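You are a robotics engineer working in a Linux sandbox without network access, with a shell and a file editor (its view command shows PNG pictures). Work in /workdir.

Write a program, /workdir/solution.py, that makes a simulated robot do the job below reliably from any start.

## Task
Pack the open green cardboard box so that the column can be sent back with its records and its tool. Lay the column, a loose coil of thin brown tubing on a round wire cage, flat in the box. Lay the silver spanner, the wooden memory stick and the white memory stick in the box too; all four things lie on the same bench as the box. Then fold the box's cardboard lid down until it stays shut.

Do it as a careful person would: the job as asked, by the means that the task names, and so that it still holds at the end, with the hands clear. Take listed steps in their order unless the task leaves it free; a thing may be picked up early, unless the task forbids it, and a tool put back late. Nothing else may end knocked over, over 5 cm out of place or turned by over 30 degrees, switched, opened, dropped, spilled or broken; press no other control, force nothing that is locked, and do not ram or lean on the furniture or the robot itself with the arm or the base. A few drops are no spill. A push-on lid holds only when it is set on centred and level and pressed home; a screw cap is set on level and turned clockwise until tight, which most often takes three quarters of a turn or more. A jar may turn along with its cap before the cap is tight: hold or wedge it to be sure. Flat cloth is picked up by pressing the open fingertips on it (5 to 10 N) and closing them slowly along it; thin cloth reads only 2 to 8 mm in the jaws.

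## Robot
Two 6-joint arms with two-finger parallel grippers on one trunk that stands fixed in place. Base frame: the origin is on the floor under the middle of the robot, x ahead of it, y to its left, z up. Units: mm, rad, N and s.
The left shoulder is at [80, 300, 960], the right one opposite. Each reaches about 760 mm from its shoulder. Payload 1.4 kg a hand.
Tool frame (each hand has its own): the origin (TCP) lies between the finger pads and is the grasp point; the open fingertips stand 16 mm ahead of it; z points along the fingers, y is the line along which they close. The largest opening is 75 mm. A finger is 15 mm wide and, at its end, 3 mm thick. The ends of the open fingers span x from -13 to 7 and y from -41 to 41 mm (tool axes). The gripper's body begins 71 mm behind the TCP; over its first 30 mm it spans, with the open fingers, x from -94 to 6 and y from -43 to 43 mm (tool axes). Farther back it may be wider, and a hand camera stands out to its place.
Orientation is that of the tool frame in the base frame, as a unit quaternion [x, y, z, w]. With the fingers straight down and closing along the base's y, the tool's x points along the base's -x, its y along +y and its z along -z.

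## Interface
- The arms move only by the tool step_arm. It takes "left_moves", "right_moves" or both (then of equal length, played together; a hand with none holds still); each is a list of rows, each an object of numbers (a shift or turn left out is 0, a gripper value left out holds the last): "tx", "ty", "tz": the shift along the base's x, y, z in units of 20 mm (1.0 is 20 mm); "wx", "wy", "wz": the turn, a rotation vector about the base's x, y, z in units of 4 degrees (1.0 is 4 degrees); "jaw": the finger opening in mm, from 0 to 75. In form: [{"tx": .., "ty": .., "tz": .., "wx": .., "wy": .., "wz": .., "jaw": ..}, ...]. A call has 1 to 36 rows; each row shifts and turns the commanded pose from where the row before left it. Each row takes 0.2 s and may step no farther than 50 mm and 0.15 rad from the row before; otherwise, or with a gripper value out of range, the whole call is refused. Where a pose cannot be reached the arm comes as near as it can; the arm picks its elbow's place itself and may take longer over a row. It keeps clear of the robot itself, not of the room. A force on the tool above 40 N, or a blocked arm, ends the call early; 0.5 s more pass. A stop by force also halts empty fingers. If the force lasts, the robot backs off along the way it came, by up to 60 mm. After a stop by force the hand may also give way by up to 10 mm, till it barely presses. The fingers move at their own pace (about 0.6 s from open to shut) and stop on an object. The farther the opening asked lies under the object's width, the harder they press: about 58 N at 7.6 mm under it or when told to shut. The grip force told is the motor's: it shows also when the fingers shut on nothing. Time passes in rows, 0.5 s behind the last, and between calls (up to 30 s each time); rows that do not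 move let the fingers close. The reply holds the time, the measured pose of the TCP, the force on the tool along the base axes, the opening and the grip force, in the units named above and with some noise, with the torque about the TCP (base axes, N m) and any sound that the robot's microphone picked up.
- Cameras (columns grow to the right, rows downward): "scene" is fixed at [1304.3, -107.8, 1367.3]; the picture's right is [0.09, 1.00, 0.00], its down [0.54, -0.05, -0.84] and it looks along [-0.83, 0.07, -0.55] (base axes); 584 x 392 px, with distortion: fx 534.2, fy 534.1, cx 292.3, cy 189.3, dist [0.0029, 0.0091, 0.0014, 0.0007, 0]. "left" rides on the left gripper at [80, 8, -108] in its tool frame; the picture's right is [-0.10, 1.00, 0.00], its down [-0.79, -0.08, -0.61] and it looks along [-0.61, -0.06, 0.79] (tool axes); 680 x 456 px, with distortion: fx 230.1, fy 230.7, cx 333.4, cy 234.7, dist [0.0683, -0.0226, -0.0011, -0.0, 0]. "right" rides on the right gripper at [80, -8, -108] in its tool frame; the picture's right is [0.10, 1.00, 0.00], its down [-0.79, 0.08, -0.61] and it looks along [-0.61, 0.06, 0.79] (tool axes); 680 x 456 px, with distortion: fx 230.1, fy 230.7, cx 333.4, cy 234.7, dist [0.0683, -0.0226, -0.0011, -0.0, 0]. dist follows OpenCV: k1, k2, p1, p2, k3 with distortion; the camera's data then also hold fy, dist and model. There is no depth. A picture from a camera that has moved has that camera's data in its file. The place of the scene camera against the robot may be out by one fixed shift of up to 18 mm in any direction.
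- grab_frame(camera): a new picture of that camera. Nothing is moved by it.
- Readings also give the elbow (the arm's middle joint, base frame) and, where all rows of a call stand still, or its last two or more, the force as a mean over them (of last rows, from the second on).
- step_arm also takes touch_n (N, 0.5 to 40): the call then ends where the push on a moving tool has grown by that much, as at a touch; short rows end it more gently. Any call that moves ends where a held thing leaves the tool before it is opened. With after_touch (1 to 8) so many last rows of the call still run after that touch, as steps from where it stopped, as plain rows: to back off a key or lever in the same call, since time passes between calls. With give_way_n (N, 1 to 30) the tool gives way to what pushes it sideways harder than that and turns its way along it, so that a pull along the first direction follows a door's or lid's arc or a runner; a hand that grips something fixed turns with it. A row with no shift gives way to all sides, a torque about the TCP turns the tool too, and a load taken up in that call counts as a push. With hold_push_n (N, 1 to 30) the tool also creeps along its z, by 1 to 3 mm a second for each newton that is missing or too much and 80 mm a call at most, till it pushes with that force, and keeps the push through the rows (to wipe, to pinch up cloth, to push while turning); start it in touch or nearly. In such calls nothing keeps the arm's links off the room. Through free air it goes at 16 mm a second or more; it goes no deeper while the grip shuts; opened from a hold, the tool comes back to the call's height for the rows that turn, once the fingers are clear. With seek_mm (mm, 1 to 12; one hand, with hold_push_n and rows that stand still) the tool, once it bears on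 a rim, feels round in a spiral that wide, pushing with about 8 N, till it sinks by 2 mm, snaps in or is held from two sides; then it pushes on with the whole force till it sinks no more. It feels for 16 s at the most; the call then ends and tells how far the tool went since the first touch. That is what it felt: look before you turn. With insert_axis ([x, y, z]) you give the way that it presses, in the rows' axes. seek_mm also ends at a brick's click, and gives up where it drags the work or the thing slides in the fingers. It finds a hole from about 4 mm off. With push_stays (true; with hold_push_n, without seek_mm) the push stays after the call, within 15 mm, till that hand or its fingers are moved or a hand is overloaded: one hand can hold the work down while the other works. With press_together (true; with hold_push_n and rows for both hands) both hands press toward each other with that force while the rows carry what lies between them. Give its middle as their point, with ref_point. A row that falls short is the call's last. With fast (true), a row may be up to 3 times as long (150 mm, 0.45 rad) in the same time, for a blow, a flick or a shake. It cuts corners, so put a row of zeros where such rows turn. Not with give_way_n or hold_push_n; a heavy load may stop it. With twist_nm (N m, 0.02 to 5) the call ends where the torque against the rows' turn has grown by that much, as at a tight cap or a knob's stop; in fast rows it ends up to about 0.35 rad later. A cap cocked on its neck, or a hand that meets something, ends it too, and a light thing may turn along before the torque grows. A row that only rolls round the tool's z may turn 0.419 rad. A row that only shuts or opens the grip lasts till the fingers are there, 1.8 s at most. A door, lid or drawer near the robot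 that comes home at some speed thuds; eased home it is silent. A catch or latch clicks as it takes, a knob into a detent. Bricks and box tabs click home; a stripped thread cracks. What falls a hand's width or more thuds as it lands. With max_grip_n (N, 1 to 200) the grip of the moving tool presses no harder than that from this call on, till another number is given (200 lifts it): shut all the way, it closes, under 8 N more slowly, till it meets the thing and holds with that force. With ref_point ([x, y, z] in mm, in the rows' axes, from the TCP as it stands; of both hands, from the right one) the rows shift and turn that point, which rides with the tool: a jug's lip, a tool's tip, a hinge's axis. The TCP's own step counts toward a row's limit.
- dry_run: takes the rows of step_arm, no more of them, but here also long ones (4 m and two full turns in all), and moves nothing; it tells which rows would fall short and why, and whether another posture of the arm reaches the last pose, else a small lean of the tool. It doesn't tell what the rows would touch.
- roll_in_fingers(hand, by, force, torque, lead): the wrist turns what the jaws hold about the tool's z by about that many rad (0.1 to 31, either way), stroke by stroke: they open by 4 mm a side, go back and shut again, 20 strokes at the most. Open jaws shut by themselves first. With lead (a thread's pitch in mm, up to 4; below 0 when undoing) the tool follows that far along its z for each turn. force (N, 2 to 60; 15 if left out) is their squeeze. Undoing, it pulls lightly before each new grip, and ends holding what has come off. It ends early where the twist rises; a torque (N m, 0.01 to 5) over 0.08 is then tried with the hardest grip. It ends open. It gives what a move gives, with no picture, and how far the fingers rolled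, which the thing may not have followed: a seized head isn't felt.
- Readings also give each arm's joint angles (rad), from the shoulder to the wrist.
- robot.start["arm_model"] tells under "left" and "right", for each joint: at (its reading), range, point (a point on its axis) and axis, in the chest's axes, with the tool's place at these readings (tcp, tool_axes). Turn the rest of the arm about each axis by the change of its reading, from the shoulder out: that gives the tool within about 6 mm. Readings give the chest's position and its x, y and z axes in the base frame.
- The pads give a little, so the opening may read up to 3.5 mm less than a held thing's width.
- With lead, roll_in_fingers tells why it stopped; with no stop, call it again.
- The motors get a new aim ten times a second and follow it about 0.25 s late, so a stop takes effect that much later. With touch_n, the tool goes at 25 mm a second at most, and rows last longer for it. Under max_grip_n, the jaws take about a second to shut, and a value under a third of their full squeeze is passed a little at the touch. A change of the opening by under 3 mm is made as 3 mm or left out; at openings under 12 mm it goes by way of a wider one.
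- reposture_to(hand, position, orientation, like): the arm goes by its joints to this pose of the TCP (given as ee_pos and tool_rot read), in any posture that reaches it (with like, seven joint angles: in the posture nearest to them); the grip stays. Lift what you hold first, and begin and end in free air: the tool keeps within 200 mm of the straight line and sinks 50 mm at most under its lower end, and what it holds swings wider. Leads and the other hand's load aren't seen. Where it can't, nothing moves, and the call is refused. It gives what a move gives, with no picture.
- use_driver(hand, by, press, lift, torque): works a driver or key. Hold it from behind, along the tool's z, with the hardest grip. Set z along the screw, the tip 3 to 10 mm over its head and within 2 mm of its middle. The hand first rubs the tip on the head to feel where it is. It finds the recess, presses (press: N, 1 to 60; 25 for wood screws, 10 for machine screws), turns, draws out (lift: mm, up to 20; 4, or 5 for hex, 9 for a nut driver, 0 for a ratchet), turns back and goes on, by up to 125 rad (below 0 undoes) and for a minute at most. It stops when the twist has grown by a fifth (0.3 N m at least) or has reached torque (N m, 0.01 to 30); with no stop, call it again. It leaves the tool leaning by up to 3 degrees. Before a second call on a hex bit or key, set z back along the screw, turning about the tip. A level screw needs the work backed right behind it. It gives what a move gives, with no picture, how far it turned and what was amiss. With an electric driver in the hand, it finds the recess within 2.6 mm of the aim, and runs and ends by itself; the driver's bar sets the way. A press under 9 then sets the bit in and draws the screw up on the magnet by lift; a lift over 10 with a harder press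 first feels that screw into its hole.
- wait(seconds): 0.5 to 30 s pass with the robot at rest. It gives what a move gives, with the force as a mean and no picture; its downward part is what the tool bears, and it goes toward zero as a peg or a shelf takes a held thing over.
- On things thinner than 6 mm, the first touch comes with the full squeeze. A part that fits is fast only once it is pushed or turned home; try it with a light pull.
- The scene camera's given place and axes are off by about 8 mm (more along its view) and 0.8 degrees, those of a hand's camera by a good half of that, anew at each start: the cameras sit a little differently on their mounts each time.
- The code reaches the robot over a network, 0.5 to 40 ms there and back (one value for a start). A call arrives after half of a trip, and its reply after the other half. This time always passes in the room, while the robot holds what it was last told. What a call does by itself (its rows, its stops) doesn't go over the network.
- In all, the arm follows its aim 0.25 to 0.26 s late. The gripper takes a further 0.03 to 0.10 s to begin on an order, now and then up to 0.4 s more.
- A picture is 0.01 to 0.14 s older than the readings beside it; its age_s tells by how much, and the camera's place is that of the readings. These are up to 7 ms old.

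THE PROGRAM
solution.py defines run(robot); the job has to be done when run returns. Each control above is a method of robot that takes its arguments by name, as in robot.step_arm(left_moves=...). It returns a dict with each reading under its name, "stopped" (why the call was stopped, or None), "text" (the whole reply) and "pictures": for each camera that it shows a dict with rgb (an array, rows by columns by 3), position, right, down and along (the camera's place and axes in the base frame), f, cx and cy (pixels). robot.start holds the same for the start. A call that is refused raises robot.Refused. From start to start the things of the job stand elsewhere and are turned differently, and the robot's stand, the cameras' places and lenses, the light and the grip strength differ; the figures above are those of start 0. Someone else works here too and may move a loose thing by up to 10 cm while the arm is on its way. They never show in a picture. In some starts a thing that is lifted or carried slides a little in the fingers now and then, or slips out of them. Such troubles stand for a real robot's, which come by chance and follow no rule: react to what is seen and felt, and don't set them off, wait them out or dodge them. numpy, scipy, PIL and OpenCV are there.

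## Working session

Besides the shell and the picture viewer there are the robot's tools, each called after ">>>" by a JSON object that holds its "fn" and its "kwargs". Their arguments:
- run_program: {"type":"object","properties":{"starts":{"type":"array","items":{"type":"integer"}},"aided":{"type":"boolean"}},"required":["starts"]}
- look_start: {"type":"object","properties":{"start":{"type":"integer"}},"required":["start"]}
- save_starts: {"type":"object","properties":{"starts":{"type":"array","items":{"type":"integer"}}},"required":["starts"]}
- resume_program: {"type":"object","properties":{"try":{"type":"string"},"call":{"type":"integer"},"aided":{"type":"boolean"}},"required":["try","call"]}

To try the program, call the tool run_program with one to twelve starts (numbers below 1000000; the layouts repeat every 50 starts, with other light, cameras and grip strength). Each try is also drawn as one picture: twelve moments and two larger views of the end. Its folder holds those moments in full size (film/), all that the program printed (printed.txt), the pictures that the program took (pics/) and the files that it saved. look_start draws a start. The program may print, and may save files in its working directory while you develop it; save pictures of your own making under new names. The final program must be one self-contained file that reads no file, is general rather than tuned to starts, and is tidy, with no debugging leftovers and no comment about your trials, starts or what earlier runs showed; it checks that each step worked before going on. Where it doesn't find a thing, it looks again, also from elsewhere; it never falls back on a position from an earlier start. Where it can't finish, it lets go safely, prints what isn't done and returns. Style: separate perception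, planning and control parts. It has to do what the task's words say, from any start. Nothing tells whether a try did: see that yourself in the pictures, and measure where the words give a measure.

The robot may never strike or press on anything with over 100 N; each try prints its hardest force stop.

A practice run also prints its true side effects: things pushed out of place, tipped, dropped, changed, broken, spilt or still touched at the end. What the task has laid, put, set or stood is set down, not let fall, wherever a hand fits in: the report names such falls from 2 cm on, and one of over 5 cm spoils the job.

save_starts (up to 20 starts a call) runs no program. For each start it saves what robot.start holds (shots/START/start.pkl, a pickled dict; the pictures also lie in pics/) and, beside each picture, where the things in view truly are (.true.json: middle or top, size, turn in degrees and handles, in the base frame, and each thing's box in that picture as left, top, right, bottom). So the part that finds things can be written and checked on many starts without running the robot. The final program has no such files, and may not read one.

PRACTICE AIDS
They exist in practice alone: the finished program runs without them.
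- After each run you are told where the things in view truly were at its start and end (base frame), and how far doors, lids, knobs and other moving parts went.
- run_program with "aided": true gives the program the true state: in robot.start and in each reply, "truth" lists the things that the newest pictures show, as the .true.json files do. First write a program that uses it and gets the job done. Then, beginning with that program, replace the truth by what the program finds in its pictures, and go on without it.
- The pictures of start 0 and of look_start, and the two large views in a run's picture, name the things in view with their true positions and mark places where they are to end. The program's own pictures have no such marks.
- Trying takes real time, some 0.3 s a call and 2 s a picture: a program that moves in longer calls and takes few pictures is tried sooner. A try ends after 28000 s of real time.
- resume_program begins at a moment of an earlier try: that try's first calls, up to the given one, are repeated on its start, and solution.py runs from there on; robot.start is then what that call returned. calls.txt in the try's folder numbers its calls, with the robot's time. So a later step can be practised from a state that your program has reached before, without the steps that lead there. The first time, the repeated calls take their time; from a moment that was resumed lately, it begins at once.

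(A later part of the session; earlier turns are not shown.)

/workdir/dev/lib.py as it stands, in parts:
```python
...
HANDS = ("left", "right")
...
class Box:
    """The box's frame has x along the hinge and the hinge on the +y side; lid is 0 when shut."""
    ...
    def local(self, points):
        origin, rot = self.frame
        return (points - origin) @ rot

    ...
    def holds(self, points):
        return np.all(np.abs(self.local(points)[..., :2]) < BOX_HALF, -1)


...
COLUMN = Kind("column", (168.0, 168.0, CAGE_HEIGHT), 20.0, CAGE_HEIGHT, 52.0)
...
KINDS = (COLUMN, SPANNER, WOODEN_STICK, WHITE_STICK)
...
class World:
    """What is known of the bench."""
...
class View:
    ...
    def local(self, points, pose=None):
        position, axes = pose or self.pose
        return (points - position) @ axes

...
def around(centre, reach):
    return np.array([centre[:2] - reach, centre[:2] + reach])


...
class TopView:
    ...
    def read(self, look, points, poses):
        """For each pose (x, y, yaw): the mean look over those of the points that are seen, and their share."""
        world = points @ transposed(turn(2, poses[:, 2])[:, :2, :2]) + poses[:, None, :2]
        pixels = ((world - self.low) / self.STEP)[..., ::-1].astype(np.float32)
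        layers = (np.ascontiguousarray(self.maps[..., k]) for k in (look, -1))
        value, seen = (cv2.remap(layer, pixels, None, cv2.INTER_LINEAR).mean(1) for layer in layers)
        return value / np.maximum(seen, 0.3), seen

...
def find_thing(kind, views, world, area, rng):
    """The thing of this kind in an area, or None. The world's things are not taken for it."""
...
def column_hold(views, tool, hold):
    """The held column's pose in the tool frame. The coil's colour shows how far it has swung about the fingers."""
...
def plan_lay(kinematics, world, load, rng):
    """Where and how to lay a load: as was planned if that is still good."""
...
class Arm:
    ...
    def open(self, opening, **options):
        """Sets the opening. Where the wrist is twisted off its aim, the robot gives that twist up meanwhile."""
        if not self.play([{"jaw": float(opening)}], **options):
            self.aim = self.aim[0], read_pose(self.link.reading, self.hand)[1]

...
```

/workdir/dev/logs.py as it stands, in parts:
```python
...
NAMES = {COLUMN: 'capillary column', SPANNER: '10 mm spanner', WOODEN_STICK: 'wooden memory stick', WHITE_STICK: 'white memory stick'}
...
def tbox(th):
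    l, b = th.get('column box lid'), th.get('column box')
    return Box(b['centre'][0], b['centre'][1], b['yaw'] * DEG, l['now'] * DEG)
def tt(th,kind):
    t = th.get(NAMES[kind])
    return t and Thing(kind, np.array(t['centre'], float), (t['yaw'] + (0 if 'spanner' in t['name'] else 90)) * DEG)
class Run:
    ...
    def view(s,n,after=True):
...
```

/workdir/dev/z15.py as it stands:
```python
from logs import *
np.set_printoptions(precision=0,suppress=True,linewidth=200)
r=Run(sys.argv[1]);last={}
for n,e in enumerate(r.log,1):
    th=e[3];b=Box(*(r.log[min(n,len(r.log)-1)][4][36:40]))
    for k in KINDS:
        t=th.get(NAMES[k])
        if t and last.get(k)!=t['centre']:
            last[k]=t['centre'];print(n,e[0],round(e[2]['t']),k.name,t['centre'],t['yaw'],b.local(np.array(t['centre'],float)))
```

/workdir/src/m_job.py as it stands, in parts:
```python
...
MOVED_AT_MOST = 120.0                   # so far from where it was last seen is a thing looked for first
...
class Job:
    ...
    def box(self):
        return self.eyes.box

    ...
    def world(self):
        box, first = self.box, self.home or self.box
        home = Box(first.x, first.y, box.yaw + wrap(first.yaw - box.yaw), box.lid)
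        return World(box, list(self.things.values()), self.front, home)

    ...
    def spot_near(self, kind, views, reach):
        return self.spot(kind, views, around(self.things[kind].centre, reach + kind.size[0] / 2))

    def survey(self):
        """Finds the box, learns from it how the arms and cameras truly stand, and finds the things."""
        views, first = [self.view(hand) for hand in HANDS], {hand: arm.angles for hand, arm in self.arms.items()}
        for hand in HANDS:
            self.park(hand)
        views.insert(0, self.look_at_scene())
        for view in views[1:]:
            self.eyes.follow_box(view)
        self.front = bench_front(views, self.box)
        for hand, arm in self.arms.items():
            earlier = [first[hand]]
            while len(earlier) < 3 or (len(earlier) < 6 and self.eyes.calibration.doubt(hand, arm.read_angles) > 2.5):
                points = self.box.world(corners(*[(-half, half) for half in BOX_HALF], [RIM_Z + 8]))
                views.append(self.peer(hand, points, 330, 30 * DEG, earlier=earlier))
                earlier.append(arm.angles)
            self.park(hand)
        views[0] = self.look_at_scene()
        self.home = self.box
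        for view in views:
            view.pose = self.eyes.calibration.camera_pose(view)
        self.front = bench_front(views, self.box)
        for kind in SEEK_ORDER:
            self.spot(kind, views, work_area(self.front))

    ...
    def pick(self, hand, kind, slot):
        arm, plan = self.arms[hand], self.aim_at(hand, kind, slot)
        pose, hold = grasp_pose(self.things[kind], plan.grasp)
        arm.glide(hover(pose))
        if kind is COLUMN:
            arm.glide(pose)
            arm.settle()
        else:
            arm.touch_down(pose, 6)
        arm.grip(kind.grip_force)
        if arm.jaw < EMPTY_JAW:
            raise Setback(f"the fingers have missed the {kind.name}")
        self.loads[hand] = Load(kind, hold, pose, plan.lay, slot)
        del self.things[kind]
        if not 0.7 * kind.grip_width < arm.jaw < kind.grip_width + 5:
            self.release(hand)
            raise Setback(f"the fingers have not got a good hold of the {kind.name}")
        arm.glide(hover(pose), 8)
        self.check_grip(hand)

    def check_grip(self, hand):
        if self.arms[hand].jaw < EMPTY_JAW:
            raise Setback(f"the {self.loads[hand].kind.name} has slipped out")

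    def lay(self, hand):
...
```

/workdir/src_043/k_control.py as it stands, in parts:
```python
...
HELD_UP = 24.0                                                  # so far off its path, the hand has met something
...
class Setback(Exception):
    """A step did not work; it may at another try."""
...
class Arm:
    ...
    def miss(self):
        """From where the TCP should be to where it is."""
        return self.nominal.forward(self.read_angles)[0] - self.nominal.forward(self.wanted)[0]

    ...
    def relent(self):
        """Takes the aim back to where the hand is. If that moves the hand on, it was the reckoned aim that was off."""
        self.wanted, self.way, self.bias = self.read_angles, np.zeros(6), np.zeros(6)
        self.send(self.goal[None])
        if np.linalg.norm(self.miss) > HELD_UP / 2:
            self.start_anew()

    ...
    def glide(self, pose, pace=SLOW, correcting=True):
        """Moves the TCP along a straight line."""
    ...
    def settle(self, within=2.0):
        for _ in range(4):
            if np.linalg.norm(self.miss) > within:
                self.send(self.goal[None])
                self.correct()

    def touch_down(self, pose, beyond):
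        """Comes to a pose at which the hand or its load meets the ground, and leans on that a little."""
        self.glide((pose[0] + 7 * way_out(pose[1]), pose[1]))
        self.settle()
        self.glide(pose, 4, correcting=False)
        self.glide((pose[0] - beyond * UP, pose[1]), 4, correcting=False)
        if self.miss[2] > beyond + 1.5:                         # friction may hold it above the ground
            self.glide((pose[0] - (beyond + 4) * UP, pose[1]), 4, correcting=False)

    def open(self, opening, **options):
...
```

```bash
cd /workdir; cat src/g_grasp.py
```

```text
# ======================================================================================
# Planning: how to take a thing and where to lay it
# ======================================================================================

HOVER = 40.0                            # the last stretch to a thing or to the floor is straight
RELEASE = 14.0                          # by so much the fingers open to let go
PINCH = np.array([1.0, 0.0, 12.0])      # where the fingertips meet a flat thing, in the tool frame


def shortfall(value, wanted):
    """A cost that is 0 from the wanted value on, 30 at zero, and steep below."""
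    return 30 * (np.maximum(wanted - value, 0) / wanted) ** 2 + 30 * np.maximum(-value, 0) / wanted


def tip_depth(rot, jaw):
    """How far the lowest corner of the fingertips is below the TCP."""
    return np.max(-rot[..., 2, :] @ corners((-5, 6), (-jaw / 2 - 2, jaw / 2 + 2), (FINGER_TIP,)).T, -1)


def way_out(rot):
    """The direction in which the hand comes to a place and leaves it."""
    return unit(UP - 0.35 * rot[..., 2])


def pose_cost(kinematics, world, poses, jaw, ground, budget):
    """The cost of being near joint limits and obstacles in poses (position, rotation) of shape (k, n, ...)."""
    q, room = kinematics.solve(*poses)
    cost = shortfall(room.min(0), 0.25)
    worth = cost < budget
    centres, radii = arm_balls(kinematics, q[:, worth], hand_balls(np.broadcast_to(jaw, cost.shape)[worth]))
    above = np.where(radii > 8, centres[..., 2] - ground, np.inf)
    gaps = np.minimum(world_gaps(world, centres, radii), above + 4 - radii)
    cost[worth] += shortfall(gaps.min((0, 2)), 20)
    cost[~worth] += 150
    return cost


def hover(pose, share=1.0):
    return pose[0] + share * HOVER * way_out(pose[1]), pose[1]


def with_hover(p, rot):
    return np.array([p, hover((p, rot))[0]]), np.array([rot, rot])


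def grasp_pose(thing, choice):
    """Choices (heading, pitch, roll, offset) as tool poses, and the thing's pose in the tool frame after the grip."""
    heading, pitch, roll, offset = np.moveaxis(choice, -1, 0)
    kind, rot = thing.kind, tool_rotation(heading, pitch, roll)
    level = transposed(tool_rotation(0.0, pitch))
    if kind is COLUMN:
        to_wall = np.where(offset < 0, -1, 1)[..., None] * np.array([0, (CAGE_INNER + CAGE_OUTER) / 2, 0]) + 2 * UP
        hold = -rotate(level, to_wall), level @ turn(2, thing.yaw - heading)
        return (thing.centre + rotate(turn(2, heading), to_wall), rot), hold
    along = (kind.grip_at + kind.grip_range * offset)[..., None] * np.array([1.0, 0, 0])
    p = thing.centre + along @ thing.frame[1].T - rot @ PINCH
    p[..., 2] = thing.ground + tip_depth(rot, kind.grip_width)
    to_pinch = (p + rot @ PINCH - thing.centre) * UP + along
    squared = level @ turn(2, np.pi * (np.cos(heading - thing.yaw) < 0))
    return (p, rot), (PINCH - rotate(squared, to_pinch), squared)


def grasp_skew(thing, choice):
    """By how much the closing fingers have to turn the thing."""
    return wrap(2 * (choice[..., 0] - thing.yaw)) / 2 * (thing.kind is not COLUMN)


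def grasp_opening(thing, choice):
    """Wider for a skew grasp, and narrower on the box's floor, where there is little room."""
    in_box = thing.ground > BENCH_Z + CARD / 2
    return np.minimum(thing.kind.opening - 10 * in_box + 36 * grasp_skew(thing, choice) ** 2, WIDE_OPEN)


def grasp_cost(kinematics, world, thing, choice):
    heading, pitch, roll, offset = choice.T
    kind, pose, opening = thing.kind, grasp_pose(thing, choice)[0], grasp_opening(thing, choice)
    if kind is COLUMN:
        from_tag = np.abs(wrap(heading + np.where(offset < 0, -1, 1) * np.pi / 2 - thing.yaw))
        cost = (roll / DEG) ** 2 / 3 + (pitch / DEG - 15) ** 2 / 400 + shortfall(from_tag - 45 * DEG, 25 * DEG)
    else:
        skew, apart = grasp_skew(thing, choice) / DEG, opening[:, None] * pose[1][..., 1]
        cost = skew ** 2 / 150 + (skew / 32) ** 4 + (pitch / DEG - 5) ** 2 / 250 + 6 * offset ** 2
        cost += 12 * (apart[:, 2] / kind.grip_height) ** 2      # the higher finger may pass over the thing
        for side in (0.5, -0.5):                                # a finger beyond the bench's edge may catch on it
            tip = pose[0] + FINGER_TIP * pose[1][..., 2] + side * apart
            beyond = ramp(tip[:, 0], world.front + 8, world.front + 2)
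            cost += beyond * shortfall(np.maximum(2 * side * apart[:, 2], 0), 5)
    return cost + pose_cost(kinematics, world, with_hover(*pose), opening, thing.ground, 60 - cost)


def lay_pose(box, kind, hold, choice):
    """Choices (x, y, heading, pitch, roll) as tool poses at which the thing or a finger meets the box's floor.

    Pitch and roll are the thing's. Also returns the thing's poses, and how far its centre has yet to settle."""
    x, y, heading, pitch, roll = np.moveaxis(choice, -1, 0)
    thing_rot = turn(2, heading) @ turn(0, roll) @ turn(1, pitch)
    rot = thing_rot @ transposed(hold[1])
    slope = np.abs(thing_rot[..., 2, :]) * kind.size / 2
    centre = box.world(np.stack([x, y, 0 * x], -1))
    thing_depth = slope[..., 2] + (np.hypot if kind is COLUMN else np.add)(slope[..., 0], slope[..., 1])
    finger_depth = tip_depth(rot, kind.grip_width) + rotate(rot, hold[0])[..., 2]
    centre[..., 2] = FLOOR_Z + np.maximum(thing_depth, finger_depth)
    return (centre - rotate(rot, hold[0]), rot), (centre, thing_rot), centre[..., 2] - FLOOR_Z - kind.size[2] / 2


def lay_cost(kinematics, world, kind, hold, choice):
    pose, (centre, thing_rot), settle = lay_pose(world.box, kind, hold, choice)
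    cost = 0.3 * settle + settle ** 2 / (60 if kind is COLUMN else 25) + (choice[:, 3:] ** 2).sum(1) * 20
    balls = thing_balls(kind)[::2 if kind is COLUMN else 1]
    points = balls[:, :3] @ transposed(thing_rot) + centre[:, None]
    gaps = (BOX_HALF - CARD - np.abs(world.box.local(points)[..., :2])).min(-1) - balls[:, 3]
    for other in world.things:
        tall = replace(other, centre=other.centre + 50 * UP)
        gaps = np.minimum(gaps, THING_SCALE * (thing_distance(tall, points) - balls[:, 3]))
    cost += shortfall(gaps.min(1), 14) + np.maximum(gaps.mean(1) - 14, 0) / 20       # packed close, things leave room
    return cost + pose_cost(kinematics, world, with_hover(*pose), kind.grip_width + RELEASE, FLOOR_Z, 70 - cost)


def lay_bounds(kind, slot=None):
    span = BOX_HALF - CARD - min(kind.size[:2]) / 2
    low, high = [*-span, -np.pi, -0.45, -0.6], [*span, np.pi, 0.45, 0.6]
    if slot is not None:
        low[0], high[0] = np.array(slot) * span[0]
    return low, high


GRASP_BOUNDS = [-np.pi, -25 * DEG, -25 * DEG, -1], [np.pi, 55 * DEG, 25 * DEG, 1]


def best_grasps(kinematics, world, thing, rng):
    """Some good grasps, and the cost of the best."""
    grasps = rng.uniform(*GRASP_BOUNDS, (4000, 4))
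    grasps[:, 2] *= rng.random(len(grasps))
    costs = grasp_cost(kinematics, world, thing, grasps)
    return grasps[np.argsort(costs)[:60]], costs.min()


@dataclass
class Transfer:
    grasp: np.ndarray
    lay: np.ndarray
    grasp_cost: float
    lay_cost: float

    @property
    def cost(self):
        return self.grasp_cost + self.lay_cost


def plan_transfer(kinematics, world, kind, rng, slot=None, seed=None):
    """A grasp and a place on the box's floor that suit each other; slot bounds the place along the box (-1 to 1)."""
    thing, world = world.thing(kind), world.without(kind)

    def costs(choice):
        grasp, lay = choice[:, :4], choice[:, 4:]
        hold = grasp_pose(thing, grasp)[1]
        return grasp_cost(kinematics, world, thing, grasp), lay_cost(kinematics, world, kind, hold, lay)

    low, high = (a + b for a, b in zip(GRASP_BOUNDS, lay_bounds(kind, slot)))
    grasps = best_grasps(kinematics, world, thing, rng)[0]
    lays = rng.uniform(low[4:], high[4:], (12000, 5))
    lays[:, 3:] *= rng.random((len(lays), 1))
    starts = np.hstack([grasps[rng.integers(len(grasps), size=len(lays))], lays])
    if seed is not None:
        starts[0] = np.r_[seed.grasp, seed.lay]
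    best = refine(lambda choice: sum(costs(choice)), starts, low, high, rng)[0]
    return Transfer(best[:4], best[4:], *(float(part[0]) for part in costs(best[None])))


@dataclass
class Load:
    """What a hand holds, its pose in the tool frame, the tool's pose when it was taken, and where it is to be laid."""
    kind: Kind
    hold: tuple
    source: tuple
    lay: np.ndarray
    slot: tuple
    tried: tuple = ()                   # lays that have not worked

    @property
    def balls(self):
        balls = thing_balls(self.kind)
        return np.column_stack([balls[:, :3] @ self.hold[1].T + self.hold[0], balls[:, 3]])


def plan_lay(kinematics, world, load, rng):
    """Where and how to lay a load: as was planned if that is still good."""
    def cost(choice):
        shunned = sum(np.exp(-np.sum(((choice - lay) / [25, 25, 0.4, 0.2, 0.2]) ** 2, 1)) for lay in load.tried)
        return lay_cost(kinematics, world, load.kind, load.hold, choice) + 10 * shunned

    low, high = lay_bounds(load.kind, load.slot)
    lays = rng.uniform(low, high, (6000, 5))
    lays[:, 3:] *= rng.random((len(lays), 1))
    best, least = refine(cost, np.vstack([load.lay, lays]), low, high, rng)
    return best if least < cost(load.lay[None])[0] - 1.5 else load.lay
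```

```bash
cd /workdir/dev; cat > z16.py <<'E'
from logs import *
import os
np.set_printoptions(precision=0,suppress=True,linewidth=200)
N=0
for d in sorted(glob.glob('/workdir/runs/0*_start*')):
    name=os.path.basename(d)
    if name<'028' or not os.path.exists(d+'/log.pkl') or name[:3] in('041','042','044','045','046','047','048','049','037'): continue
    try: r=Run(name)
    except Exception as e: continue
    last={};N+=1;raw={}
    for n,e in enumerate(r.log,1):
        th=e[3];b=Box(*(r.log[min(n,len(r.log)-1)][4][36:40]))
        if n<4: continue
        for k in KINDS:
            t=th.get(NAMES[k])
            if not t: continue
            c=np.array(t['centre'],float)
            if raw.get(k) is not None and np.all(raw[k]==c): continue
            raw[k]=c
            if c[2]>753+k.size[2]/2+4: last.pop(k,None);continue
            inside=b.holds(c);p=b.local(c) if inside else c
            if k in last and last[k][0]==inside and np.linalg.norm(p-last[k][1])>15:
                print(name,n,round(e[2]['t']),k.name,'IN BOX' if inside else 'bench',last[k][1][:2],p[:2],round(np.linalg.norm(p-last[k][1])))
            last[k]=(inside,p)
print(N)
E
OMP_NUM_THREADS=1 python z16.py > z16.out; grep -c bench z16.out; grep "IN BOX" z16.out; tail -1 z16.out; grep bench z16.out | awk '{print $4}' | sort | uniq -c
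```

```text
61
052_start422 30 143 column IN BOX [-33.   1.] [10. 12.] 44
120
     13 column
     29 spanner
     10 white
      9 wooden
```

```bash
cd /workdir/dev; cat > z17.py <<'E'
from logs import *
import os,re,time
np.set_printoptions(precision=0,suppress=True,linewidth=200)
rng=np.random.default_rng(0);out=[]
for d in sorted(sum((glob.glob('/workdir/runs/%s_start*'%a) for a in sys.argv[2:]),[])):
    name=os.path.basename(d);r=Run(name);L=open(d+'/trace.txt').read().split('\n')
    for l in L:
        if '] lay ' not in l: continue
        n=int(re.search(r' p(\d+)\]',l).group(1))+3   # scene, scene, hand
        if r.log[n-1][0] not in HANDS or r.log[n-2][0]!='scene': continue
        vs=[r.view(n-1),r.view(n)];box=r.E.box;things=r.things
        for k,t in things.items():
            if not box.holds(t.centre): continue
            w=World(box,[x for x in things.values() if x.kind is not k],300.)
            tr=tt(r.th,k);t0=time.time()
            f=find_thing(k,vs,w,around(t.centre,MOVED_AT_MOST+k.size[0]/2),rng)
            tc=box.world(tbox(r.th).local(tr.centre))
            out.append((name,n,k.name,f and f.likeness,f and np.linalg.norm((f.centre-tc)[:2]),np.linalg.norm((t.centre-tc)[:2]),f and bool(box.holds(f.centre)),time.time()-t0))
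pickle.dump(out,open(sys.argv[1],'wb'))
E
(OMP_NUM_THREADS=1 python z17.py z17a.pkl 052 050 & OMP_NUM_THREADS=1 python z17.py z17b.pkl 051 043; wait); python - <<'E'
import pickle,numpy as np
o=pickle.load(open('z17a.pkl','rb'))+pickle.load(open('z17b.pkl','rb'))
for k in ('column','spanner','wooden memory stick','white memory stick'):
    a=[x for x in o if x[2]==k]
    if not a: continue
    f=[x for x in a if x[3]]
    print(k,len(a),'found',len(f),'err',np.percentile([x[4] for x in f],[50,90,100]).round(),'known err',np.percentile([x[5] for x in a],[50,90,100]).round(),'like',np.percentile([x[3] for x in f],[0,10,50]).round(2),'t',np.mean([x[7] for x in a]).round(2))
    for x in a:
        if (x[3] and x[4]>9) or x[5]>9: print('   ',x[0],x[1],x[3] and round(x[3],2),x[4] and round(x[4]),round(x[5]),x[6])
E
```

```text
column 144 found 137 err [ 3.  6. 20.] known err [ 3.  5. 49.] like [0.4  0.6  0.73] t 0.31
    050_start124 69 0.68 12 2 True
    052_start419 63 0.61 14 1 True
    052_start422 37 0.8 8 45 True
    052_start422 49 0.7 3 44 True
    052_start422 52 0.7 3 49 True
    052_start422 74 0.49 11 49 True
    052_start426 66 0.67 10 4 True
    043_start107 68 0.61 9 5 True
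    043_start107 83 0.7 1 12 True
    051_start404 66 0.69 20 2 True
    051_start405 56 0.66 11 3 True
spanner 96 found 44 err [ 5. 11. 24.] known err [ 5. 11. 46.] like [0.46 0.51 0.71] t 0.79
    050_start107 72 0.7 0 12 True
    050_start107 84 0.63 5 11 True
    050_start124 57 0.52 10 1 True
    050_start158 68 0.85 4 9 True
    052_start402 78 0.61 12 9 True
    052_start420 59 0.51 9 3 True
    052_start421 52 0.57 6 46 True
    052_start421 68 None None 46 None
    052_start422 49 None None 37 None
    052_start422 52 0.46 24 32 True
    052_start422 74 None None 33 None
    052_start423 49 None None 10 None
    052_start423 65 None None 11 None
    052_start425 62 0.69 11 5 True
    052_start426 54 None None 10 None
    052_start426 66 None None 10 None
    043_start182 73 0.79 10 6 True
    043_start186 57 None None 11 None
    043_start186 72 0.46 20 12 True
    051_start412 49 0.85 11 5 True
wooden memory stick 47 found 39 err [ 2. 13. 15.] known err [3. 5. 7.] like [0.5  0.78 0.9 ] t 0.57
    050_start185 61 0.9 13 2 True
    052_start402 78 0.89 12 2 True
    052_start419 75 0.51 15 2 True
    052_start425 62 0.92 13 3 True
    043_start107 83 0.89 10 3 True
    043_start185 63 0.88 13 4 True
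    043_start186 72 0.5 13 3 True
```

```bash
cd /workdir/dev; cat > z18.py <<'E'
import glob,re,numpy as np
np.set_printoptions(precision=1,suppress=True,linewidth=200)
R={'lay':[],'pick':[]}
for f in sorted(glob.glob('/workdir/runs/0*_start*/trace.txt')):
    name=f.split('/')[-2]
    if name<'035': continue
    L=open(f).read().split('\n');mode=None
    for i,l in enumerate(L):
        if '] lay ' in l: mode='lay'
        if '] pick ' in l: mode='pick';kind=l.split('] pick ')[1][:14]
        if '] pack ' in l: kind=l.split('] pack ')[1][:14]
        if 'touch_down' in l and mode:
            g=lambda s:np.array(s.split('miss [')[1].split(']')[0].split(),float)
            s=[x for x in L[max(0,i-6):i] if ' settle ' in x]
            if s: R[mode].append((name,kind,g(s[-1]),g(l),i))
for m,a in R.items():
    s=np.array([x[2] for x in a]);t=np.array([x[3] for x in a])
    print(m,len(a),'settle z',np.percentile(s[:,2],[1,50,90,99]),'norm',np.percentile(np.linalg.norm(s,axis=1),[50,90,99]),'touch z',np.percentile(t[:,2],[1,50,90,99]))
    for x in a:
        if x[2][2]>4 or x[3][2]>(11.5 if m=='lay' else 14): print('   ',*x)
E
python z18.py
```

```text
lay 428 settle z [-4.6 -0.2  1.1  3.7] norm [1.4 2.  6.8] touch z [ 0.2  4.1 10.  16.3]
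    039_start173 right spanner  [ 0.6  0.6 -1.5] [ 0.7  0.8 11.6] 88
    039_start179 left column (0 [ 3.6 -3.   8. ] [ 5.3 -4.6 20.8] 51
    040_start201 left column (0 [ 2.4 -1.2  2.8] [ 6.6 -2.6 15.3] 91
    043_start107 right wooden m [2.9 2.6 0.9] [ 2.1  2.5 14.3] 182
    043_start139 right wooden m [-0.5  0.5 -1.2] [ 1.4  0.8 11.9] 149
    043_start179 right white me [-1.1 -0.2 -0.9] [-1.5  0.3 12.7] 144
    043_start232 left column (0 [ 3.2 -2.3  3.9] [ 4.1 -3.6 16.5] 59
    043_start235 right wooden m [-0.8 -0.3  0. ] [ 4.6  2.3 11.7] 130
    050_start182 left column (0 [ 0.7 -0.5 -1. ] [ 4.7 -2.5 12.5] 61
    050_start282 left column (0 [ 1.6 -0.7  3.1] [ 3.6 -2.2 15.9] 59
    051_start405 left column (- [ 1.  -1.2  0.3] [ 2.8 -2.4 13.2] 47
    051_start412 left column (0 [-0.5  0.3 -0.3] [ 5.3 -3.  13.7] 59
    052_start422 right spanner  [ 4.1  3.4 20.7] [ 3.9  3.5 33.8] 97
    052_start422 wooden memory  [ 3.3 -1.1 21.8] [ 3.6 -1.4 34.8] 150
    052_start422 right white me [ 5.3  8.9 19.6] [ 3.3  8.5 30.5] 212
pick 336 settle z [-5.4 -0.2  1.   2.1] norm [1.3 2.  6.3] touch z [ 2.8  5.4 11.6 13.5]
    043_start232 left wooden me [-0.1 -1.  -0.4] [-0.5  0.1 15.4] 121
    043_start232 right white me [ 8.9 -1.5 10.4] [10.  -2.5 18.7] 235
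    050_start332 left wooden me [ 1.8 -0.7 -0.1] [ 0.9 -0.7 14.1] 124
```

```bash
cd /workdir; grep -h -B16 -A14 SETBACK runs/052_start419/trace.txt | grep -v "fit " | cut -c1-170; cd dev; OMP_NUM_THREADS=1 python z15.py 052_start419 | grep wooden; grep -n "spot spanner" ../runs/052_start421/trace.txt
```

```text
[  225 c143 p45] pick right wooden memory stick None
[  225 c143 p45]    plan_transfer 3+2 grasp [-103.2   -4.9    0.7] -0.40 lay [-103.1  -62.4] [-52.4   1.9   1.6]
[  238 c145 p45]    travel right p [ 472.1 -252.8  839.4] miss [-0.2  0.6  1.8] F [4.4, -0.3, 0.1] jaw 75.0 clear 55 13s
[  238 c147 p47]    spot wooden memory stick ['r'] 0.95 [ 471.7 -235.8] err [0.7 1.3] yaw -0
[  238 c147 p47]    plan_transfer 1+3 grasp [-94.9   4.7  -0.1] -0.40 lay [-102.6  -52.8] [ 74.9  -0.3 -11.7]
[  242 c148 p47]    travel right p [ 474.2 -227.4  805.3] miss [ 1.6 -0.4 -1.1] F [-4.7, -1.1, 1.3] jaw 44.0 clear 28 4s
[  242 c150 p49]    is_there None
[  244 c151 p49]    travel right p [ 469.6 -264.5  849.2] miss [-0.1  1.2  1.8] F [-1.6, 0.1, -1.2] jaw 75.0 clear 71 2s
[  244 c153 p51]    spot wooden memory stick ['r'] 0.91 [ 401.  -221.4] err [-0.3 -0.4] yaw -2
[  244 c153 p51]    plan_transfer 1+4 grasp [-95.6   3.2  -2.2] 0.01 lay [-103.1  -52. ] [ 74.9  -0.1 -11. ]
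[  247 c154 p51]    travel right p [ 400.6 -217.3  805.4] miss [-1.4 -0.1 -1.4] F [1.3, -0.8, -0.6] jaw 44.0 clear 24 4s
[  247 c156 p53]    is_there None
[  247 c156 p53] SETBACK the wooden memory stick keeps being moved
[  247 c156 p53] recover
[  257 c160 p53]    travel right p [ 341.2 -451.2  971.3] miss [ 1.2 -1.2  1.4] F [4.0, -1.0, -0.5] jaw 75.0 clear 106 6s
[  257 c160 p53] pack wooden memory stick
[  257 c163 p56]    spot wooden memory stick ['s', 'l', 'r'] 0.71 [ 401.1 -223.4] err [ 0.5 -2.8] yaw 1
[  257 c163 p56]    spot white memory stick ['s', 'l', 'r'] 0.67 [ 406.5 -416.6] err [ 1.6 -1.9] yaw 0
[  257 c163 p56]    plan_stage right None 7
[  257 c163 p56] pick right wooden memory stick None
[  257 c163 p56]    plan_transfer 2+3 grasp [-94.8  -7.2  -0.5] 0.36 lay [-103.2  -61.1] [124.3  -1.7  -2.2]
[  268 c164 p56]    travel right p [ 410.6 -238.5  830.8] miss [-2.3  0.4 -2.9] F [0.3, -0.9, 0.6] jaw 75.0 clear 49 11s
[  268 c166 p58]    spot wooden memory stick ['r'] 0.95 [ 402.2 -218.6] err [1.8 1.7] yaw 1
[  268 c166 p58]    plan_transfer 1+3 grasp [-95.   -6.8  -0.9] 0.30 lay [-103.7  -61.8] [123.8  -0.5  -2.5]
1 left 0 wooden memory stick [470.0, -239.0, 755.0] 175.0 [ 470. -239.  755.]
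48 scene 242 wooden memory stick [400.0, -223.0, 755.0] 178.0 [-198.   70.  755.]
61 scene 281 wooden memory stick [401.0, -224.0, 795.0] 175.0 [-199.   69.  795.]
62 scene 290 wooden memory stick [535.0, -124.0, 825.0] 9.0 [-81. -50. 825.]
64 scene 306 wooden memory stick [541.0, -148.0, 759.0] 34.0 [-104.  -59.  759.]
76 scene 348 wooden memory stick [542.0, -148.0, 759.0] 35.0 [-103.  -60.  759.]
81 scene 372 wooden memory stick [639.0, -112.0, 759.0] 55.0 [-102.  -58.  759.]
18:[   38 c21 p12]    spot spanner ['s', 'l', 'r', 'l', 'l', 'r', 'r'] 0.73 [ 553.2 -281.4] err [-3. -1.] yaw -3
25:[   38 c24 p15]    spot spanner ['s', 'l', 'r'] 0.63 [ 555.4 -281.7] err [-0.8 -1.6] yaw -2
69:[  151 c84 p30]    spot spanner ['s', 'l', 'r'] 0.64 [ 554.  -281.3] err [-0.7 -2.9] yaw -3
88:[  199 c108 p35]    spot spanner ['r'] 0.78 [ 556.3 -278. ] err [-1.8  1.9] yaw 0
111:[  238 c140 p42]    spot spanner ['r'] 0.59 [451.1  78. ] err [-13.9  44.1] yaw -7
```

```bash
cd /workdir; python - <<'E'
import sys
sys.path.insert(0,'/workdir/dev'); from ed import *
sub('m_job.py','''    def survey(self):
''','''    def follow_packed(self, views):
        """Notes what has plainly been moved within the box. Small shifts are the errors of the views."""
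        for kind, before in list(self.things.items()):
            if self.box.holds(before.centre) and self.spot_near(kind, views, MOVED_AT_MOST):
                now = self.things[kind].centre
                if np.linalg.norm(now - before.centre) < 25 or not self.box.holds(now):
                    self.things[kind] = before

    def survey(self):
''')
sub('m_job.py','''        self.check_grip(hand)
        if load.kind is COLUMN:
            load.hold = column_hold(views, arm.pose, load.hold)
            load.lay = plan_lay(arm.kinematics, self.world, load, self.rng)
''','''        self.check_grip(hand)
        self.follow_packed(views)
        if load.kind is COLUMN:
            load.hold = column_hold(views, arm.pose, load.hold)
        load.lay = plan_lay(arm.kinematics, self.world, load, self.rng)
''')
sub('k_control.py','''        self.settle()
        self.glide(pose, 4, correcting=False)
''','''        self.settle()
        if self.miss[2] > HELD_UP / 2:
            self.relent()
            raise Setback(f"the {self.hand} hand has come down on something")
        self.glide(pose, 4, correcting=False)
''')
E
dev/build.sh; python dev/lint.py; dev/build.sh dev/dbg.py; ls dev/*resume* dev/res* 2>/dev/null
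```

```text
used once: []
2353 lines; longest 120
```

>>> {"fn": "run_program", "kwargs": {"starts": [422,400,401,403,408,411,429,431,433,434,437,438], "aided": true}}

```text
start 422: the program ran to its end; ended at 364 s after 242 calls; force stops 0; side effects: none; picture: runs/053_start422/film.png
truly, at the start (base frame, mm): capillary column middle [606.0, 371.0, 767.0], turned 97.0 degrees; wooden memory stick middle [429.0, -89.0, 755.0], turned -115.0 degrees; white memory stick middle [400.0, -326.0, 754.0], turned 25.0 degrees; 10 mm spanner middle [578.0, -91.0, 753.0], turned 7.0 degrees; column box lid middle [619.0, 100.0, 955.0], turned to 79.9 degrees (shut 0.0, open 100.0); lab beaker middle [815.0, -350.0, 797.0], turned -90.0 degrees; column box middle [530.0, 100.0, 799.0], turned -90.0 degrees; microfibre cloth middle [513.0, -712.0, 753.0], its own corners [[414.0, -610.0, 753.0], [409.0, -804.0, 753.0], [605.0, -811.0, 753.0], [610.0, -616.0, 754.0]], 100% lying open
truly, at the end (base frame, mm): capillary column middle [531.0, 135.0, 771.0], turned 131.0 degrees; column box top [527.0, 103.0, 753.0], turned -89.0 degrees; wooden memory stick middle [529.0, 143.0, 759.0], turned -20.0 degrees; white memory stick middle [501.0, -7.0, 758.0], turned -179.0 degrees; 10 mm spanner middle [510.0, 27.0, 757.0], turned 4.0 degrees; column box lid middle [527.0, 103.0, 849.0], turned to -0.0 degrees (shut 0.0, open 100.0); microfibre cloth middle [513.0, -712.0, 753.0], its own corners [[414.0, -610.0, 753.0], [409.0, -804.0, 753.0], [605.0, -811.0, 753.0], [610.0, -616.0, 754.0]], 100% lying open; column box middle [527.0, 103.0, 799.0], turned -89.0 degrees
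truly, parts that move: column box lid turns from 0 (shut) to 100 (open) degrees: 79.9 at the start, -0 to 79.9 on the way, -0 at the end
The box is packed and shut.

start 400: the program ran to its end; ended at 302 s after 212 calls; force stops 0; side effects: none; picture: runs/053_start400/film.png
truly, at the start (base frame, mm): capillary column middle [661.0, 278.0, 767.0], turned 115.0 degrees; column box top [600.0, -25.0, 753.0], turned -22.0 degrees; wooden memory stick middle [510.0, -304.0, 755.0], turned 107.0 degrees; white memory stick middle [516.0, -450.0, 754.0], turned -115.0 degrees; 10 mm spanner middle [618.0, -279.0, 753.0], turned 57.0 degrees; column box lid middle [633.0, 57.0, 955.0], turned to 79.9 degrees (shut 0.0, open 100.0); column box middle [600.0, -25.0, 799.0], turned -22.0 degrees
truly, at the end (base frame, mm): capillary column middle [649.0, -46.0, 771.0], turned 50.0 degrees; white memory stick middle [489.0, -25.0, 758.0], turned -112.0 degrees; column box lid middle [600.0, -26.0, 849.0], turned to -0.0 degrees (shut 0.0, open 100.0)
truly, parts that move: column box lid turns from 0 (shut) to 100 (open) degrees: 79.9 at the start, -0 to 79.9 on the way, -0 at the end; vortex switch turns from -10 (shut) to 10 (open) degrees: -10 at the start, -10 to -10 on the way, -10 at the end
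The box is packed and shut.

start 401: the program ran to its end; ended at 505 s after 337 calls; force stops 0; side effects: none; picture: runs/053_start401/film.png
truly, at the start (base frame, mm): capillary column middle [610.0, 363.0, 767.0], turned -173.0 degrees; column box top [659.0, 25.0, 753.0], turned 85.0 degrees; wooden memory stick middle [445.0, -121.0, 755.0], turned 5.0 degrees; white memory stick middle [474.0, -374.0, 754.0], turned -26.0 degrees; 10 mm spanner middle [656.0, -248.0, 753.0], turned 105.0 degrees; column box lid middle [571.0, 32.0, 955.0], turned to 79.9 degrees (shut 0.0, open 100.0); column box middle [659.0, 25.0, 799.0], turned 85.0 degrees
truly, at the end (base frame, mm): capillary column middle [656.0, 74.0, 771.0], turned 37.0 degrees; white memory stick middle [648.0, 57.0, 758.0], turned -27.0 degrees; column box lid middle [657.0, 24.0, 849.0], turned to -0.0 degrees (shut 0.0, open 100.0); microfibre cloth middle [563.0, -762.0, 753.0], its own corners [[464.0, -660.0, 753.0], [459.0, -854.0, 753.0], [655.0, -861.0, 753.0], [660.0, -666.0, 754.0]], 100% lying open
truly, parts that move: column box lid turns from 0 (shut) to 100 (open) degrees: 79.9 at the start, -0 to 100 on the way, -0 at the end
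The box is packed and shut.

start 403: the program ran to its end; ended at 331 s after 223 calls; force stops 0; side effects: none; picture: runs/053_start403/film.png
truly, at the start (base frame, mm): capillary column middle [441.0, 377.0, 767.0], turned -100.0 degrees; column box top [508.0, 13.0, 753.0], turned -120.0 degrees; wooden memory stick middle [557.0, -227.0, 755.0], turned -156.0 degrees; white memory stick middle [489.0, -310.0, 754.0], turned 34.0 degrees; 10 mm spanner middle [603.0, -422.0, 753.0], turned 16.0 degrees; column box lid middle [585.0, -31.0, 955.0], turned to 79.9 degrees (shut 0.0, open 100.0); column box middle [508.0, 13.0, 799.0], turned -120.0 degrees; headspace cap middle [805.0, -260.0, 821.0], turned -90.0 degrees; headspace cap middle [805.0, -364.0, 821.0], turned -90.0 degrees; headspace cap middle [813.0, -312.0, 821.0], turned -90.0 degrees; headspace vial middle [805.0, -260.0, 787.0], turned -90.0 degrees; headspace vial middle [805.0, -364.0, 787.0], turned -90.0 degrees; headspace vial middle [813.0, -312.0, 787.0], turned -90.0 degrees; vial cap middle [804.0, -200.0, 782.0], turned -90.0 degrees; vial cap middle [804.0, -143.0, 782.0], turned -90.0 degrees
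truly, at the end (base frame, mm): capillary column middle [525.0, 51.0, 771.0], turned -159.0 degrees; column box lid middle [508.0, 13.0, 849.0], turned to -0.0 degrees (shut 0.0, open 100.0)
truly, parts that move: column box lid turns from 0 (shut) to 100 (open) degrees: 79.9 at the start, -0 to 79.9 on the way, -0 at the end; vortex switch turns from -10 (shut) to 10 (open) degrees: -10 at the start, -10 to -10 on the way, -10 at the end
The box is packed and shut.

start 408: the program ran to its end; ended at 420 s after 277 calls; force stops 0; side effects: none; picture: runs/053_start408/film.png
truly, at the start (base frame, mm): capillary column middle [504.0, 388.0, 767.0], turned -84.0 degrees; column box top [634.0, 111.0, 753.0], turned -2.0 degrees; wooden memory stick middle [508.0, -145.0, 755.0], turned -104.0 degrees; white memory stick middle [467.0, -251.0, 754.0], turned 2.0 degrees; 10 mm spanner middle [678.0, -236.0, 753.0], turned -146.0 degrees; column box lid middle [637.0, 200.0, 955.0], turned to 79.9 degrees (shut 0.0, open 100.0)
truly, at the end (base frame, mm): capillary column middle [660.0, 99.0, 771.0], turned -141.0 degrees; column box top [634.0, 109.0, 753.0], turned -3.0 degrees; wooden memory stick middle [639.0, 105.0, 759.0], turned -68.0 degrees; column box lid middle [634.0, 109.0, 849.0], turned to -0.0 degrees (shut 0.0, open 100.0); microfibre cloth middle [563.0, -762.0, 753.0], its own corners [[464.0, -660.0, 753.0], [459.0, -854.0, 753.0], [655.0, -861.0, 753.0], [660.0, -666.0, 754.0]], 100% lying open
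truly, parts that move: column box lid turns from 0 (shut) to 100 (open) degrees: 79.9 at the start, -0 to 80.6 on the way, -0 at the end
Setback: the left hand has come down on something
Setback: the left arm is held up
The box is packed and shut.

start 411: the program ran to its end; ended at 311 s after 222 calls; force stops 0; side effects: none; picture: runs/053_start411/film.png
truly, at the start (base frame, mm): capillary column middle [501.0, 324.0, 767.0], turned 101.0 degrees; column box top [578.0, -4.0, 753.0], turned -99.0 degrees; wooden memory stick middle [434.0, -313.0, 755.0], turned 116.0 degrees; white memory stick middle [407.0, -230.0, 754.0], turned 9.0 degrees; 10 mm spanner middle [513.0, -381.0, 753.0], turned -98.0 degrees; column box lid middle [666.0, -18.0, 955.0], turned to 79.9 degrees (shut 0.0, open 100.0); column box middle [578.0, -4.0, 799.0], turned -99.0 degrees; headspace cap middle [805.0, -310.0, 821.0], turned -90.0 degrees; headspace vial middle [805.0, -310.0, 787.0], turned -90.0 degrees; vial cap middle [804.0, -250.0, 782.0], turned -90.0 degrees; headspace cap middle [813.0, -362.0, 821.0], turned -90.0 degrees; headspace cap middle [805.0, -414.0, 821.0], turned -90.0 degrees; vial cap middle [804.0, -193.0, 782.0], turned -90.0 degrees; headspace vial middle [813.0, -362.0, 787.0], turned -90.0 degrees; headspace vial middle [805.0, -414.0, 787.0], turned -90.0 degrees; vial cap middle [804.0, -150.0, 782.0], turned -90.0 degrees
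truly, at the end (base frame, mm): capillary column middle [580.0, 26.0, 771.0], turned 96.0 degrees; white memory stick middle [546.0, -118.0, 758.0], turned 173.0 degrees; column box lid middle [577.0, -5.0, 849.0], turned to -0.0 degrees (shut 0.0, open 100.0)
truly, parts that move: column box lid turns from 0 (shut) to 100 (open) degrees: 79.9 at the start, -0 to 79.9 on the way, -0 at the end
The box is packed and shut.

start 429: the program ran to its end; ended at 325 s after 229 calls; force stops 0; side effects: none; picture: runs/053_start429/film.png
truly, at the start (base frame, mm): capillary column middle [532.0, 287.0, 767.0], turned -92.0 degrees; column box top [515.0, -10.0, 753.0], turned -36.0 degrees; wooden memory stick middle [518.0, -237.0, 755.0], turned 132.0 degrees; white memory stick middle [461.0, -363.0, 754.0], turned 134.0 degrees; 10 mm spanner middle [591.0, -347.0, 753.0], turned -13.0 degrees; column box lid middle [567.0, 62.0, 955.0], turned to 79.9 degrees (shut 0.0, open 100.0); column box middle [515.0, -10.0, 799.0], turned -36.0 degrees; headspace cap middle [805.0, -260.0, 821.0], turned -90.0 degrees; headspace cap middle [805.0, -364.0, 821.0], turned -90.0 degrees; headspace cap middle [813.0, -312.0, 821.0], turned -90.0 degrees; headspace vial middle [805.0, -260.0, 787.0], turned -90.0 degrees; headspace vial middle [805.0, -364.0, 787.0], turned -90.0 degrees; headspace vial middle [813.0, -312.0, 787.0], turned -90.0 degrees; vial cap middle [804.0, -200.0, 782.0], turned -90.0 degrees; vial cap middle [804.0, -143.0, 782.0], turned -90.0 degrees
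truly, at the end (base frame, mm): capillary column middle [584.0, -35.0, 771.0], turned -79.0 degrees; wooden memory stick middle [572.0, -25.0, 759.0], turned 84.0 degrees; column box lid middle [522.0, -14.0, 849.0], turned to -0.0 degrees (shut 0.0, open 100.0)
truly, parts that move: column box lid turns from 0 (shut) to 100 (open) degrees: 79.9 at the start, -0 to 79.9 on the way, -0 at the end; vortex switch turns from -10 (shut) to 10 (open) degrees: -10 at the start, -10 to -10 on the way, -10 at the end
The box is packed and shut.

start 431: the program ran to its end; ended at 482 s after 314 calls; force stops 0; side effects: none; picture: runs/053_start431/film.png
truly, at the start (base frame, mm): capillary column middle [545.0, 353.0, 767.0], turned -151.0 degrees; column box top [607.0, -2.0, 753.0], turned 110.0 degrees; wooden memory stick middle [489.0, -366.0, 755.0], turned -28.0 degrees; white memory stick middle [436.0, -455.0, 754.0], turned -123.0 degrees; 10 mm spanner middle [467.0, -233.0, 753.0], turned -172.0 degrees; column box lid middle [524.0, -32.0, 955.0], turned to 79.9 degrees (shut 0.0, open 100.0); column box middle [607.0, -2.0, 799.0], turned 110.0 degrees; headspace cap middle [805.0, -260.0, 821.0], turned -90.0 degrees; headspace cap middle [805.0, -364.0, 821.0], turned -90.0 degrees; headspace cap middle [813.0, -312.0, 821.0], turned -90.0 degrees; headspace vial middle [805.0, -260.0, 787.0], turned -90.0 degrees; headspace vial middle [805.0, -364.0, 787.0], turned -90.0 degrees; headspace vial middle [813.0, -312.0, 787.0], turned -90.0 degrees; vial cap middle [804.0, -200.0, 782.0], turned -90.0 degrees; vial cap middle [804.0, -143.0, 782.0], turned -90.0 degrees
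truly, at the end (base frame, mm): capillary column middle [620.0, -48.0, 771.0], turned -157.0 degrees; column box lid middle [608.0, -3.0, 849.0], turned to -0.0 degrees (shut 0.0, open 100.0)
truly, parts that move: column box lid turns from 0 (shut) to 100 (open) degrees: 79.9 at the start, -0 to 97.4 on the way, -0 at the end; vortex switch turns from -10 (shut) to 10 (open) degrees: -10 at the start, -10 to -10 on the way, -10 at the end
The box is packed and shut.

start 433: the program ran to its end; ended at 410 s after 258 calls; force stops 0; side effects: none; picture: runs/053_start433/film.png
truly, at the start (base frame, mm): capillary column middle [594.0, 414.0, 767.0], turned -148.0 degrees; column box top [619.0, 76.0, 753.0], turned -124.0 degrees; wooden memory stick middle [595.0, -156.0, 755.0], turned 150.0 degrees; white memory stick middle [585.0, -320.0, 754.0], turned -100.0 degrees; 10 mm spanner middle [677.0, -301.0, 753.0], turned -119.0 degrees; column box lid middle [693.0, 27.0, 955.0], turned to 79.9 degrees (shut 0.0, open 100.0)
truly, at the end (base frame, mm): capillary column middle [628.0, 110.0, 771.0], turned -157.0 degrees; column box top [615.0, 74.0, 753.0], turned -124.0 degrees; wooden memory stick middle [618.0, 112.0, 759.0], turned 128.0 degrees; 10 mm spanner middle [564.0, 31.0, 757.0], turned 151.0 degrees; column box lid middle [615.0, 74.0, 849.0], turned to -0.0 degrees (shut 0.0, open 100.0); microfibre cloth middle [563.0, -762.0, 753.0], its own corners [[464.0, -660.0, 753.0], [459.0, -854.0, 753.0], [655.0, -861.0, 753.0], [660.0, -666.0, 754.0]], 100% lying open
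truly, parts that move: column box lid turns from 0 (shut) to 100 (open) degrees: 79.9 at the start, -0 to 79.9 on the way, -0 at the end; vortex cup slides from 0 (shut) to 3 (open) mm: -0 at the start, -0 to -0 on the way, -0 at the end; vortex switch turns from -10 (shut) to 10 (open) degrees: -10 at the start, -10 to -10 on the way, -10 at the end
The box is packed and shut.

start 434: the program ran to its end; ended at 360 s after 255 calls; force stops 0; side effects: none; picture: runs/053_start434/film.png
truly, at the start (base frame, mm): capillary column middle [562.0, 338.0, 767.0], turned -99.0 degrees; column box top [500.0, -29.0, 753.0], turned 30.0 degrees; wooden memory stick middle [397.0, -267.0, 755.0], turned -114.0 degrees; white memory stick middle [416.0, -359.0, 754.0], turned 131.0 degrees; 10 mm spanner middle [535.0, -301.0, 753.0], turned -140.0 degrees; column box lid middle [456.0, 48.0, 955.0], turned to 79.9 degrees (shut 0.0, open 100.0); column box middle [500.0, -29.0, 799.0], turned 30.0 degrees; headspace cap middle [755.0, -260.0, 821.0], turned -90.0 degrees; headspace cap middle [755.0, -364.0, 821.0], turned -90.0 degrees; headspace cap middle [763.0, -312.0, 821.0], turned -90.0 degrees; headspace vial middle [755.0, -260.0, 787.0], turned -90.0 degrees; headspace vial middle [755.0, -364.0, 787.0], turned -90.0 degrees; headspace vial middle [763.0, -312.0, 787.0], turned -90.0 degrees; vial cap middle [754.0, -200.0, 782.0], turned -90.0 degrees; vial cap middle [754.0, -143.0, 782.0], turned -90.0 degrees; lab beaker middle [765.0, -450.0, 797.0], turned -90.0 degrees
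truly, at the end (base frame, mm): capillary column middle [535.0, -2.0, 771.0], turned -119.0 degrees; column box top [500.0, -30.0, 753.0], turned 29.0 degrees; white memory stick middle [520.0, -15.0, 758.0], turned 144.0 degrees; column box lid middle [500.0, -30.0, 849.0], turned to -0.0 degrees (shut 0.0, open 100.0); microfibre cloth middle [463.0, -812.0, 753.0], its own corners [[364.0, -710.0, 753.0], [359.0, -904.0, 753.0], [555.0, -911.0, 753.0], [560.0, -716.0, 754.0]], 100% lying open
truly, parts that move: column box lid turns from 0 (shut) to 100 (open) degrees: 79.9 at the start, -0 to 79.9 on the way, -0 at the end; vortex switch turns from -10 (shut) to 10 (open) degrees: -10 at the start, -10 to -10 on the way, -10 at the end
The box is packed and shut.

start 437: the program ran to its end; ended at 392 s after 240 calls; force stops 0; side effects: none; picture: runs/053_start437/film.png
truly, at the start (base frame, mm): capillary column middle [462.0, 323.0, 767.0], turned 5.0 degrees; column box top [564.0, 62.0, 753.0], turned -169.0 degrees; wooden memory stick middle [480.0, -131.0, 755.0], turned 105.0 degrees; white memory stick middle [432.0, -379.0, 754.0], turned -97.0 degrees; 10 mm spanner middle [569.0, -246.0, 753.0], turned -115.0 degrees; column box lid middle [580.0, -25.0, 955.0], turned to 79.9 degrees (shut 0.0, open 100.0); column box middle [564.0, 62.0, 799.0], turned -169.0 degrees; headspace cap middle [805.0, -260.0, 821.0], turned -90.0 degrees; headspace cap middle [813.0, -312.0, 821.0], turned -90.0 degrees; headspace vial middle [805.0, -260.0, 787.0], turned -90.0 degrees; headspace vial middle [805.0, -364.0, 787.0], turned -90.0 degrees; headspace vial middle [813.0, -312.0, 787.0], turned -90.0 degrees; vial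 cap middle [804.0, -200.0, 782.0], turned -90.0 degrees; sample vial middle [804.0, -200.0, 768.0], turned -90.0 degrees; vial cap middle [804.0, -143.0, 782.0], turned -90.0 degrees
truly, at the end (base frame, mm): capillary column middle [591.0, 73.0, 771.0], turned -77.0 degrees; column box top [563.0, 61.0, 753.0], turned -169.0 degrees; wooden memory stick middle [579.0, 86.0, 759.0], turned 81.0 degrees; white memory stick middle [589.0, 39.0, 758.0], turned -46.0 degrees; column box lid middle [563.0, 61.0, 849.0], turned to -0.0 degrees (shut 0.0, open 100.0)
truly, parts that move: column box lid turns from 0 (shut) to 100 (open) degrees: 79.9 at the start, -0 to 79.9 on the way, -0 at the end
The box is packed and shut.

start 438: the program ran to its end; ended at 360 s after 256 calls; force stops 0; side effects: none; picture: runs/053_start438/film.png
truly, at the start (base frame, mm): capillary column middle [588.0, 319.0, 767.0], turned 35.0 degrees; column box top [511.0, 22.0, 753.0], turned 24.0 degrees; wooden memory stick middle [427.0, -223.0, 755.0], turned -133.0 degrees; white memory stick middle [509.0, -355.0, 754.0], turned -106.0 degrees; 10 mm spanner middle [599.0, -258.0, 753.0], turned 159.0 degrees; column box lid middle [475.0, 103.0, 955.0], turned to 79.9 degrees (shut 0.0, open 100.0); column box middle [511.0, 22.0, 799.0], turned 24.0 degrees; headspace cap middle [805.0, -260.0, 821.0], turned -90.0 degrees; headspace cap middle [805.0, -364.0, 821.0], turned -90.0 degrees; headspace cap middle [813.0, -312.0, 821.0], turned -90.0 degrees; headspace vial middle [805.0, -260.0, 787.0], turned -90.0 degrees; headspace vial middle [805.0, -364.0, 787.0], turned -90.0 degrees; headspace vial middle [813.0, -312.0, 787.0],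 turned -90.0 degrees; vial cap middle [804.0, -200.0, 782.0], turned -90.0 degrees; vial cap middle [804.0, -143.0, 782.0], turned -90.0 degrees
truly, at the end (base frame, mm): capillary column middle [554.0, 38.0, 771.0], turned 45.0 degrees; column box top [510.0, 19.0, 753.0], turned 23.0 degrees; white memory stick middle [418.0, -44.0, 758.0], turned -69.0 degrees; column box lid middle [510.0, 19.0, 849.0], turned to -0.0 degrees (shut 0.0, open 100.0)
truly, parts that move: column box lid turns from 0 (shut) to 100 (open) degrees: 79.9 at the start, -0 to 79.9 on the way, -0 at the end; vortex switch turns from -10 (shut) to 10 (open) degrees: -10 at the start, -10 to -10 on the way, -10 at the end
The box is packed and shut.
```

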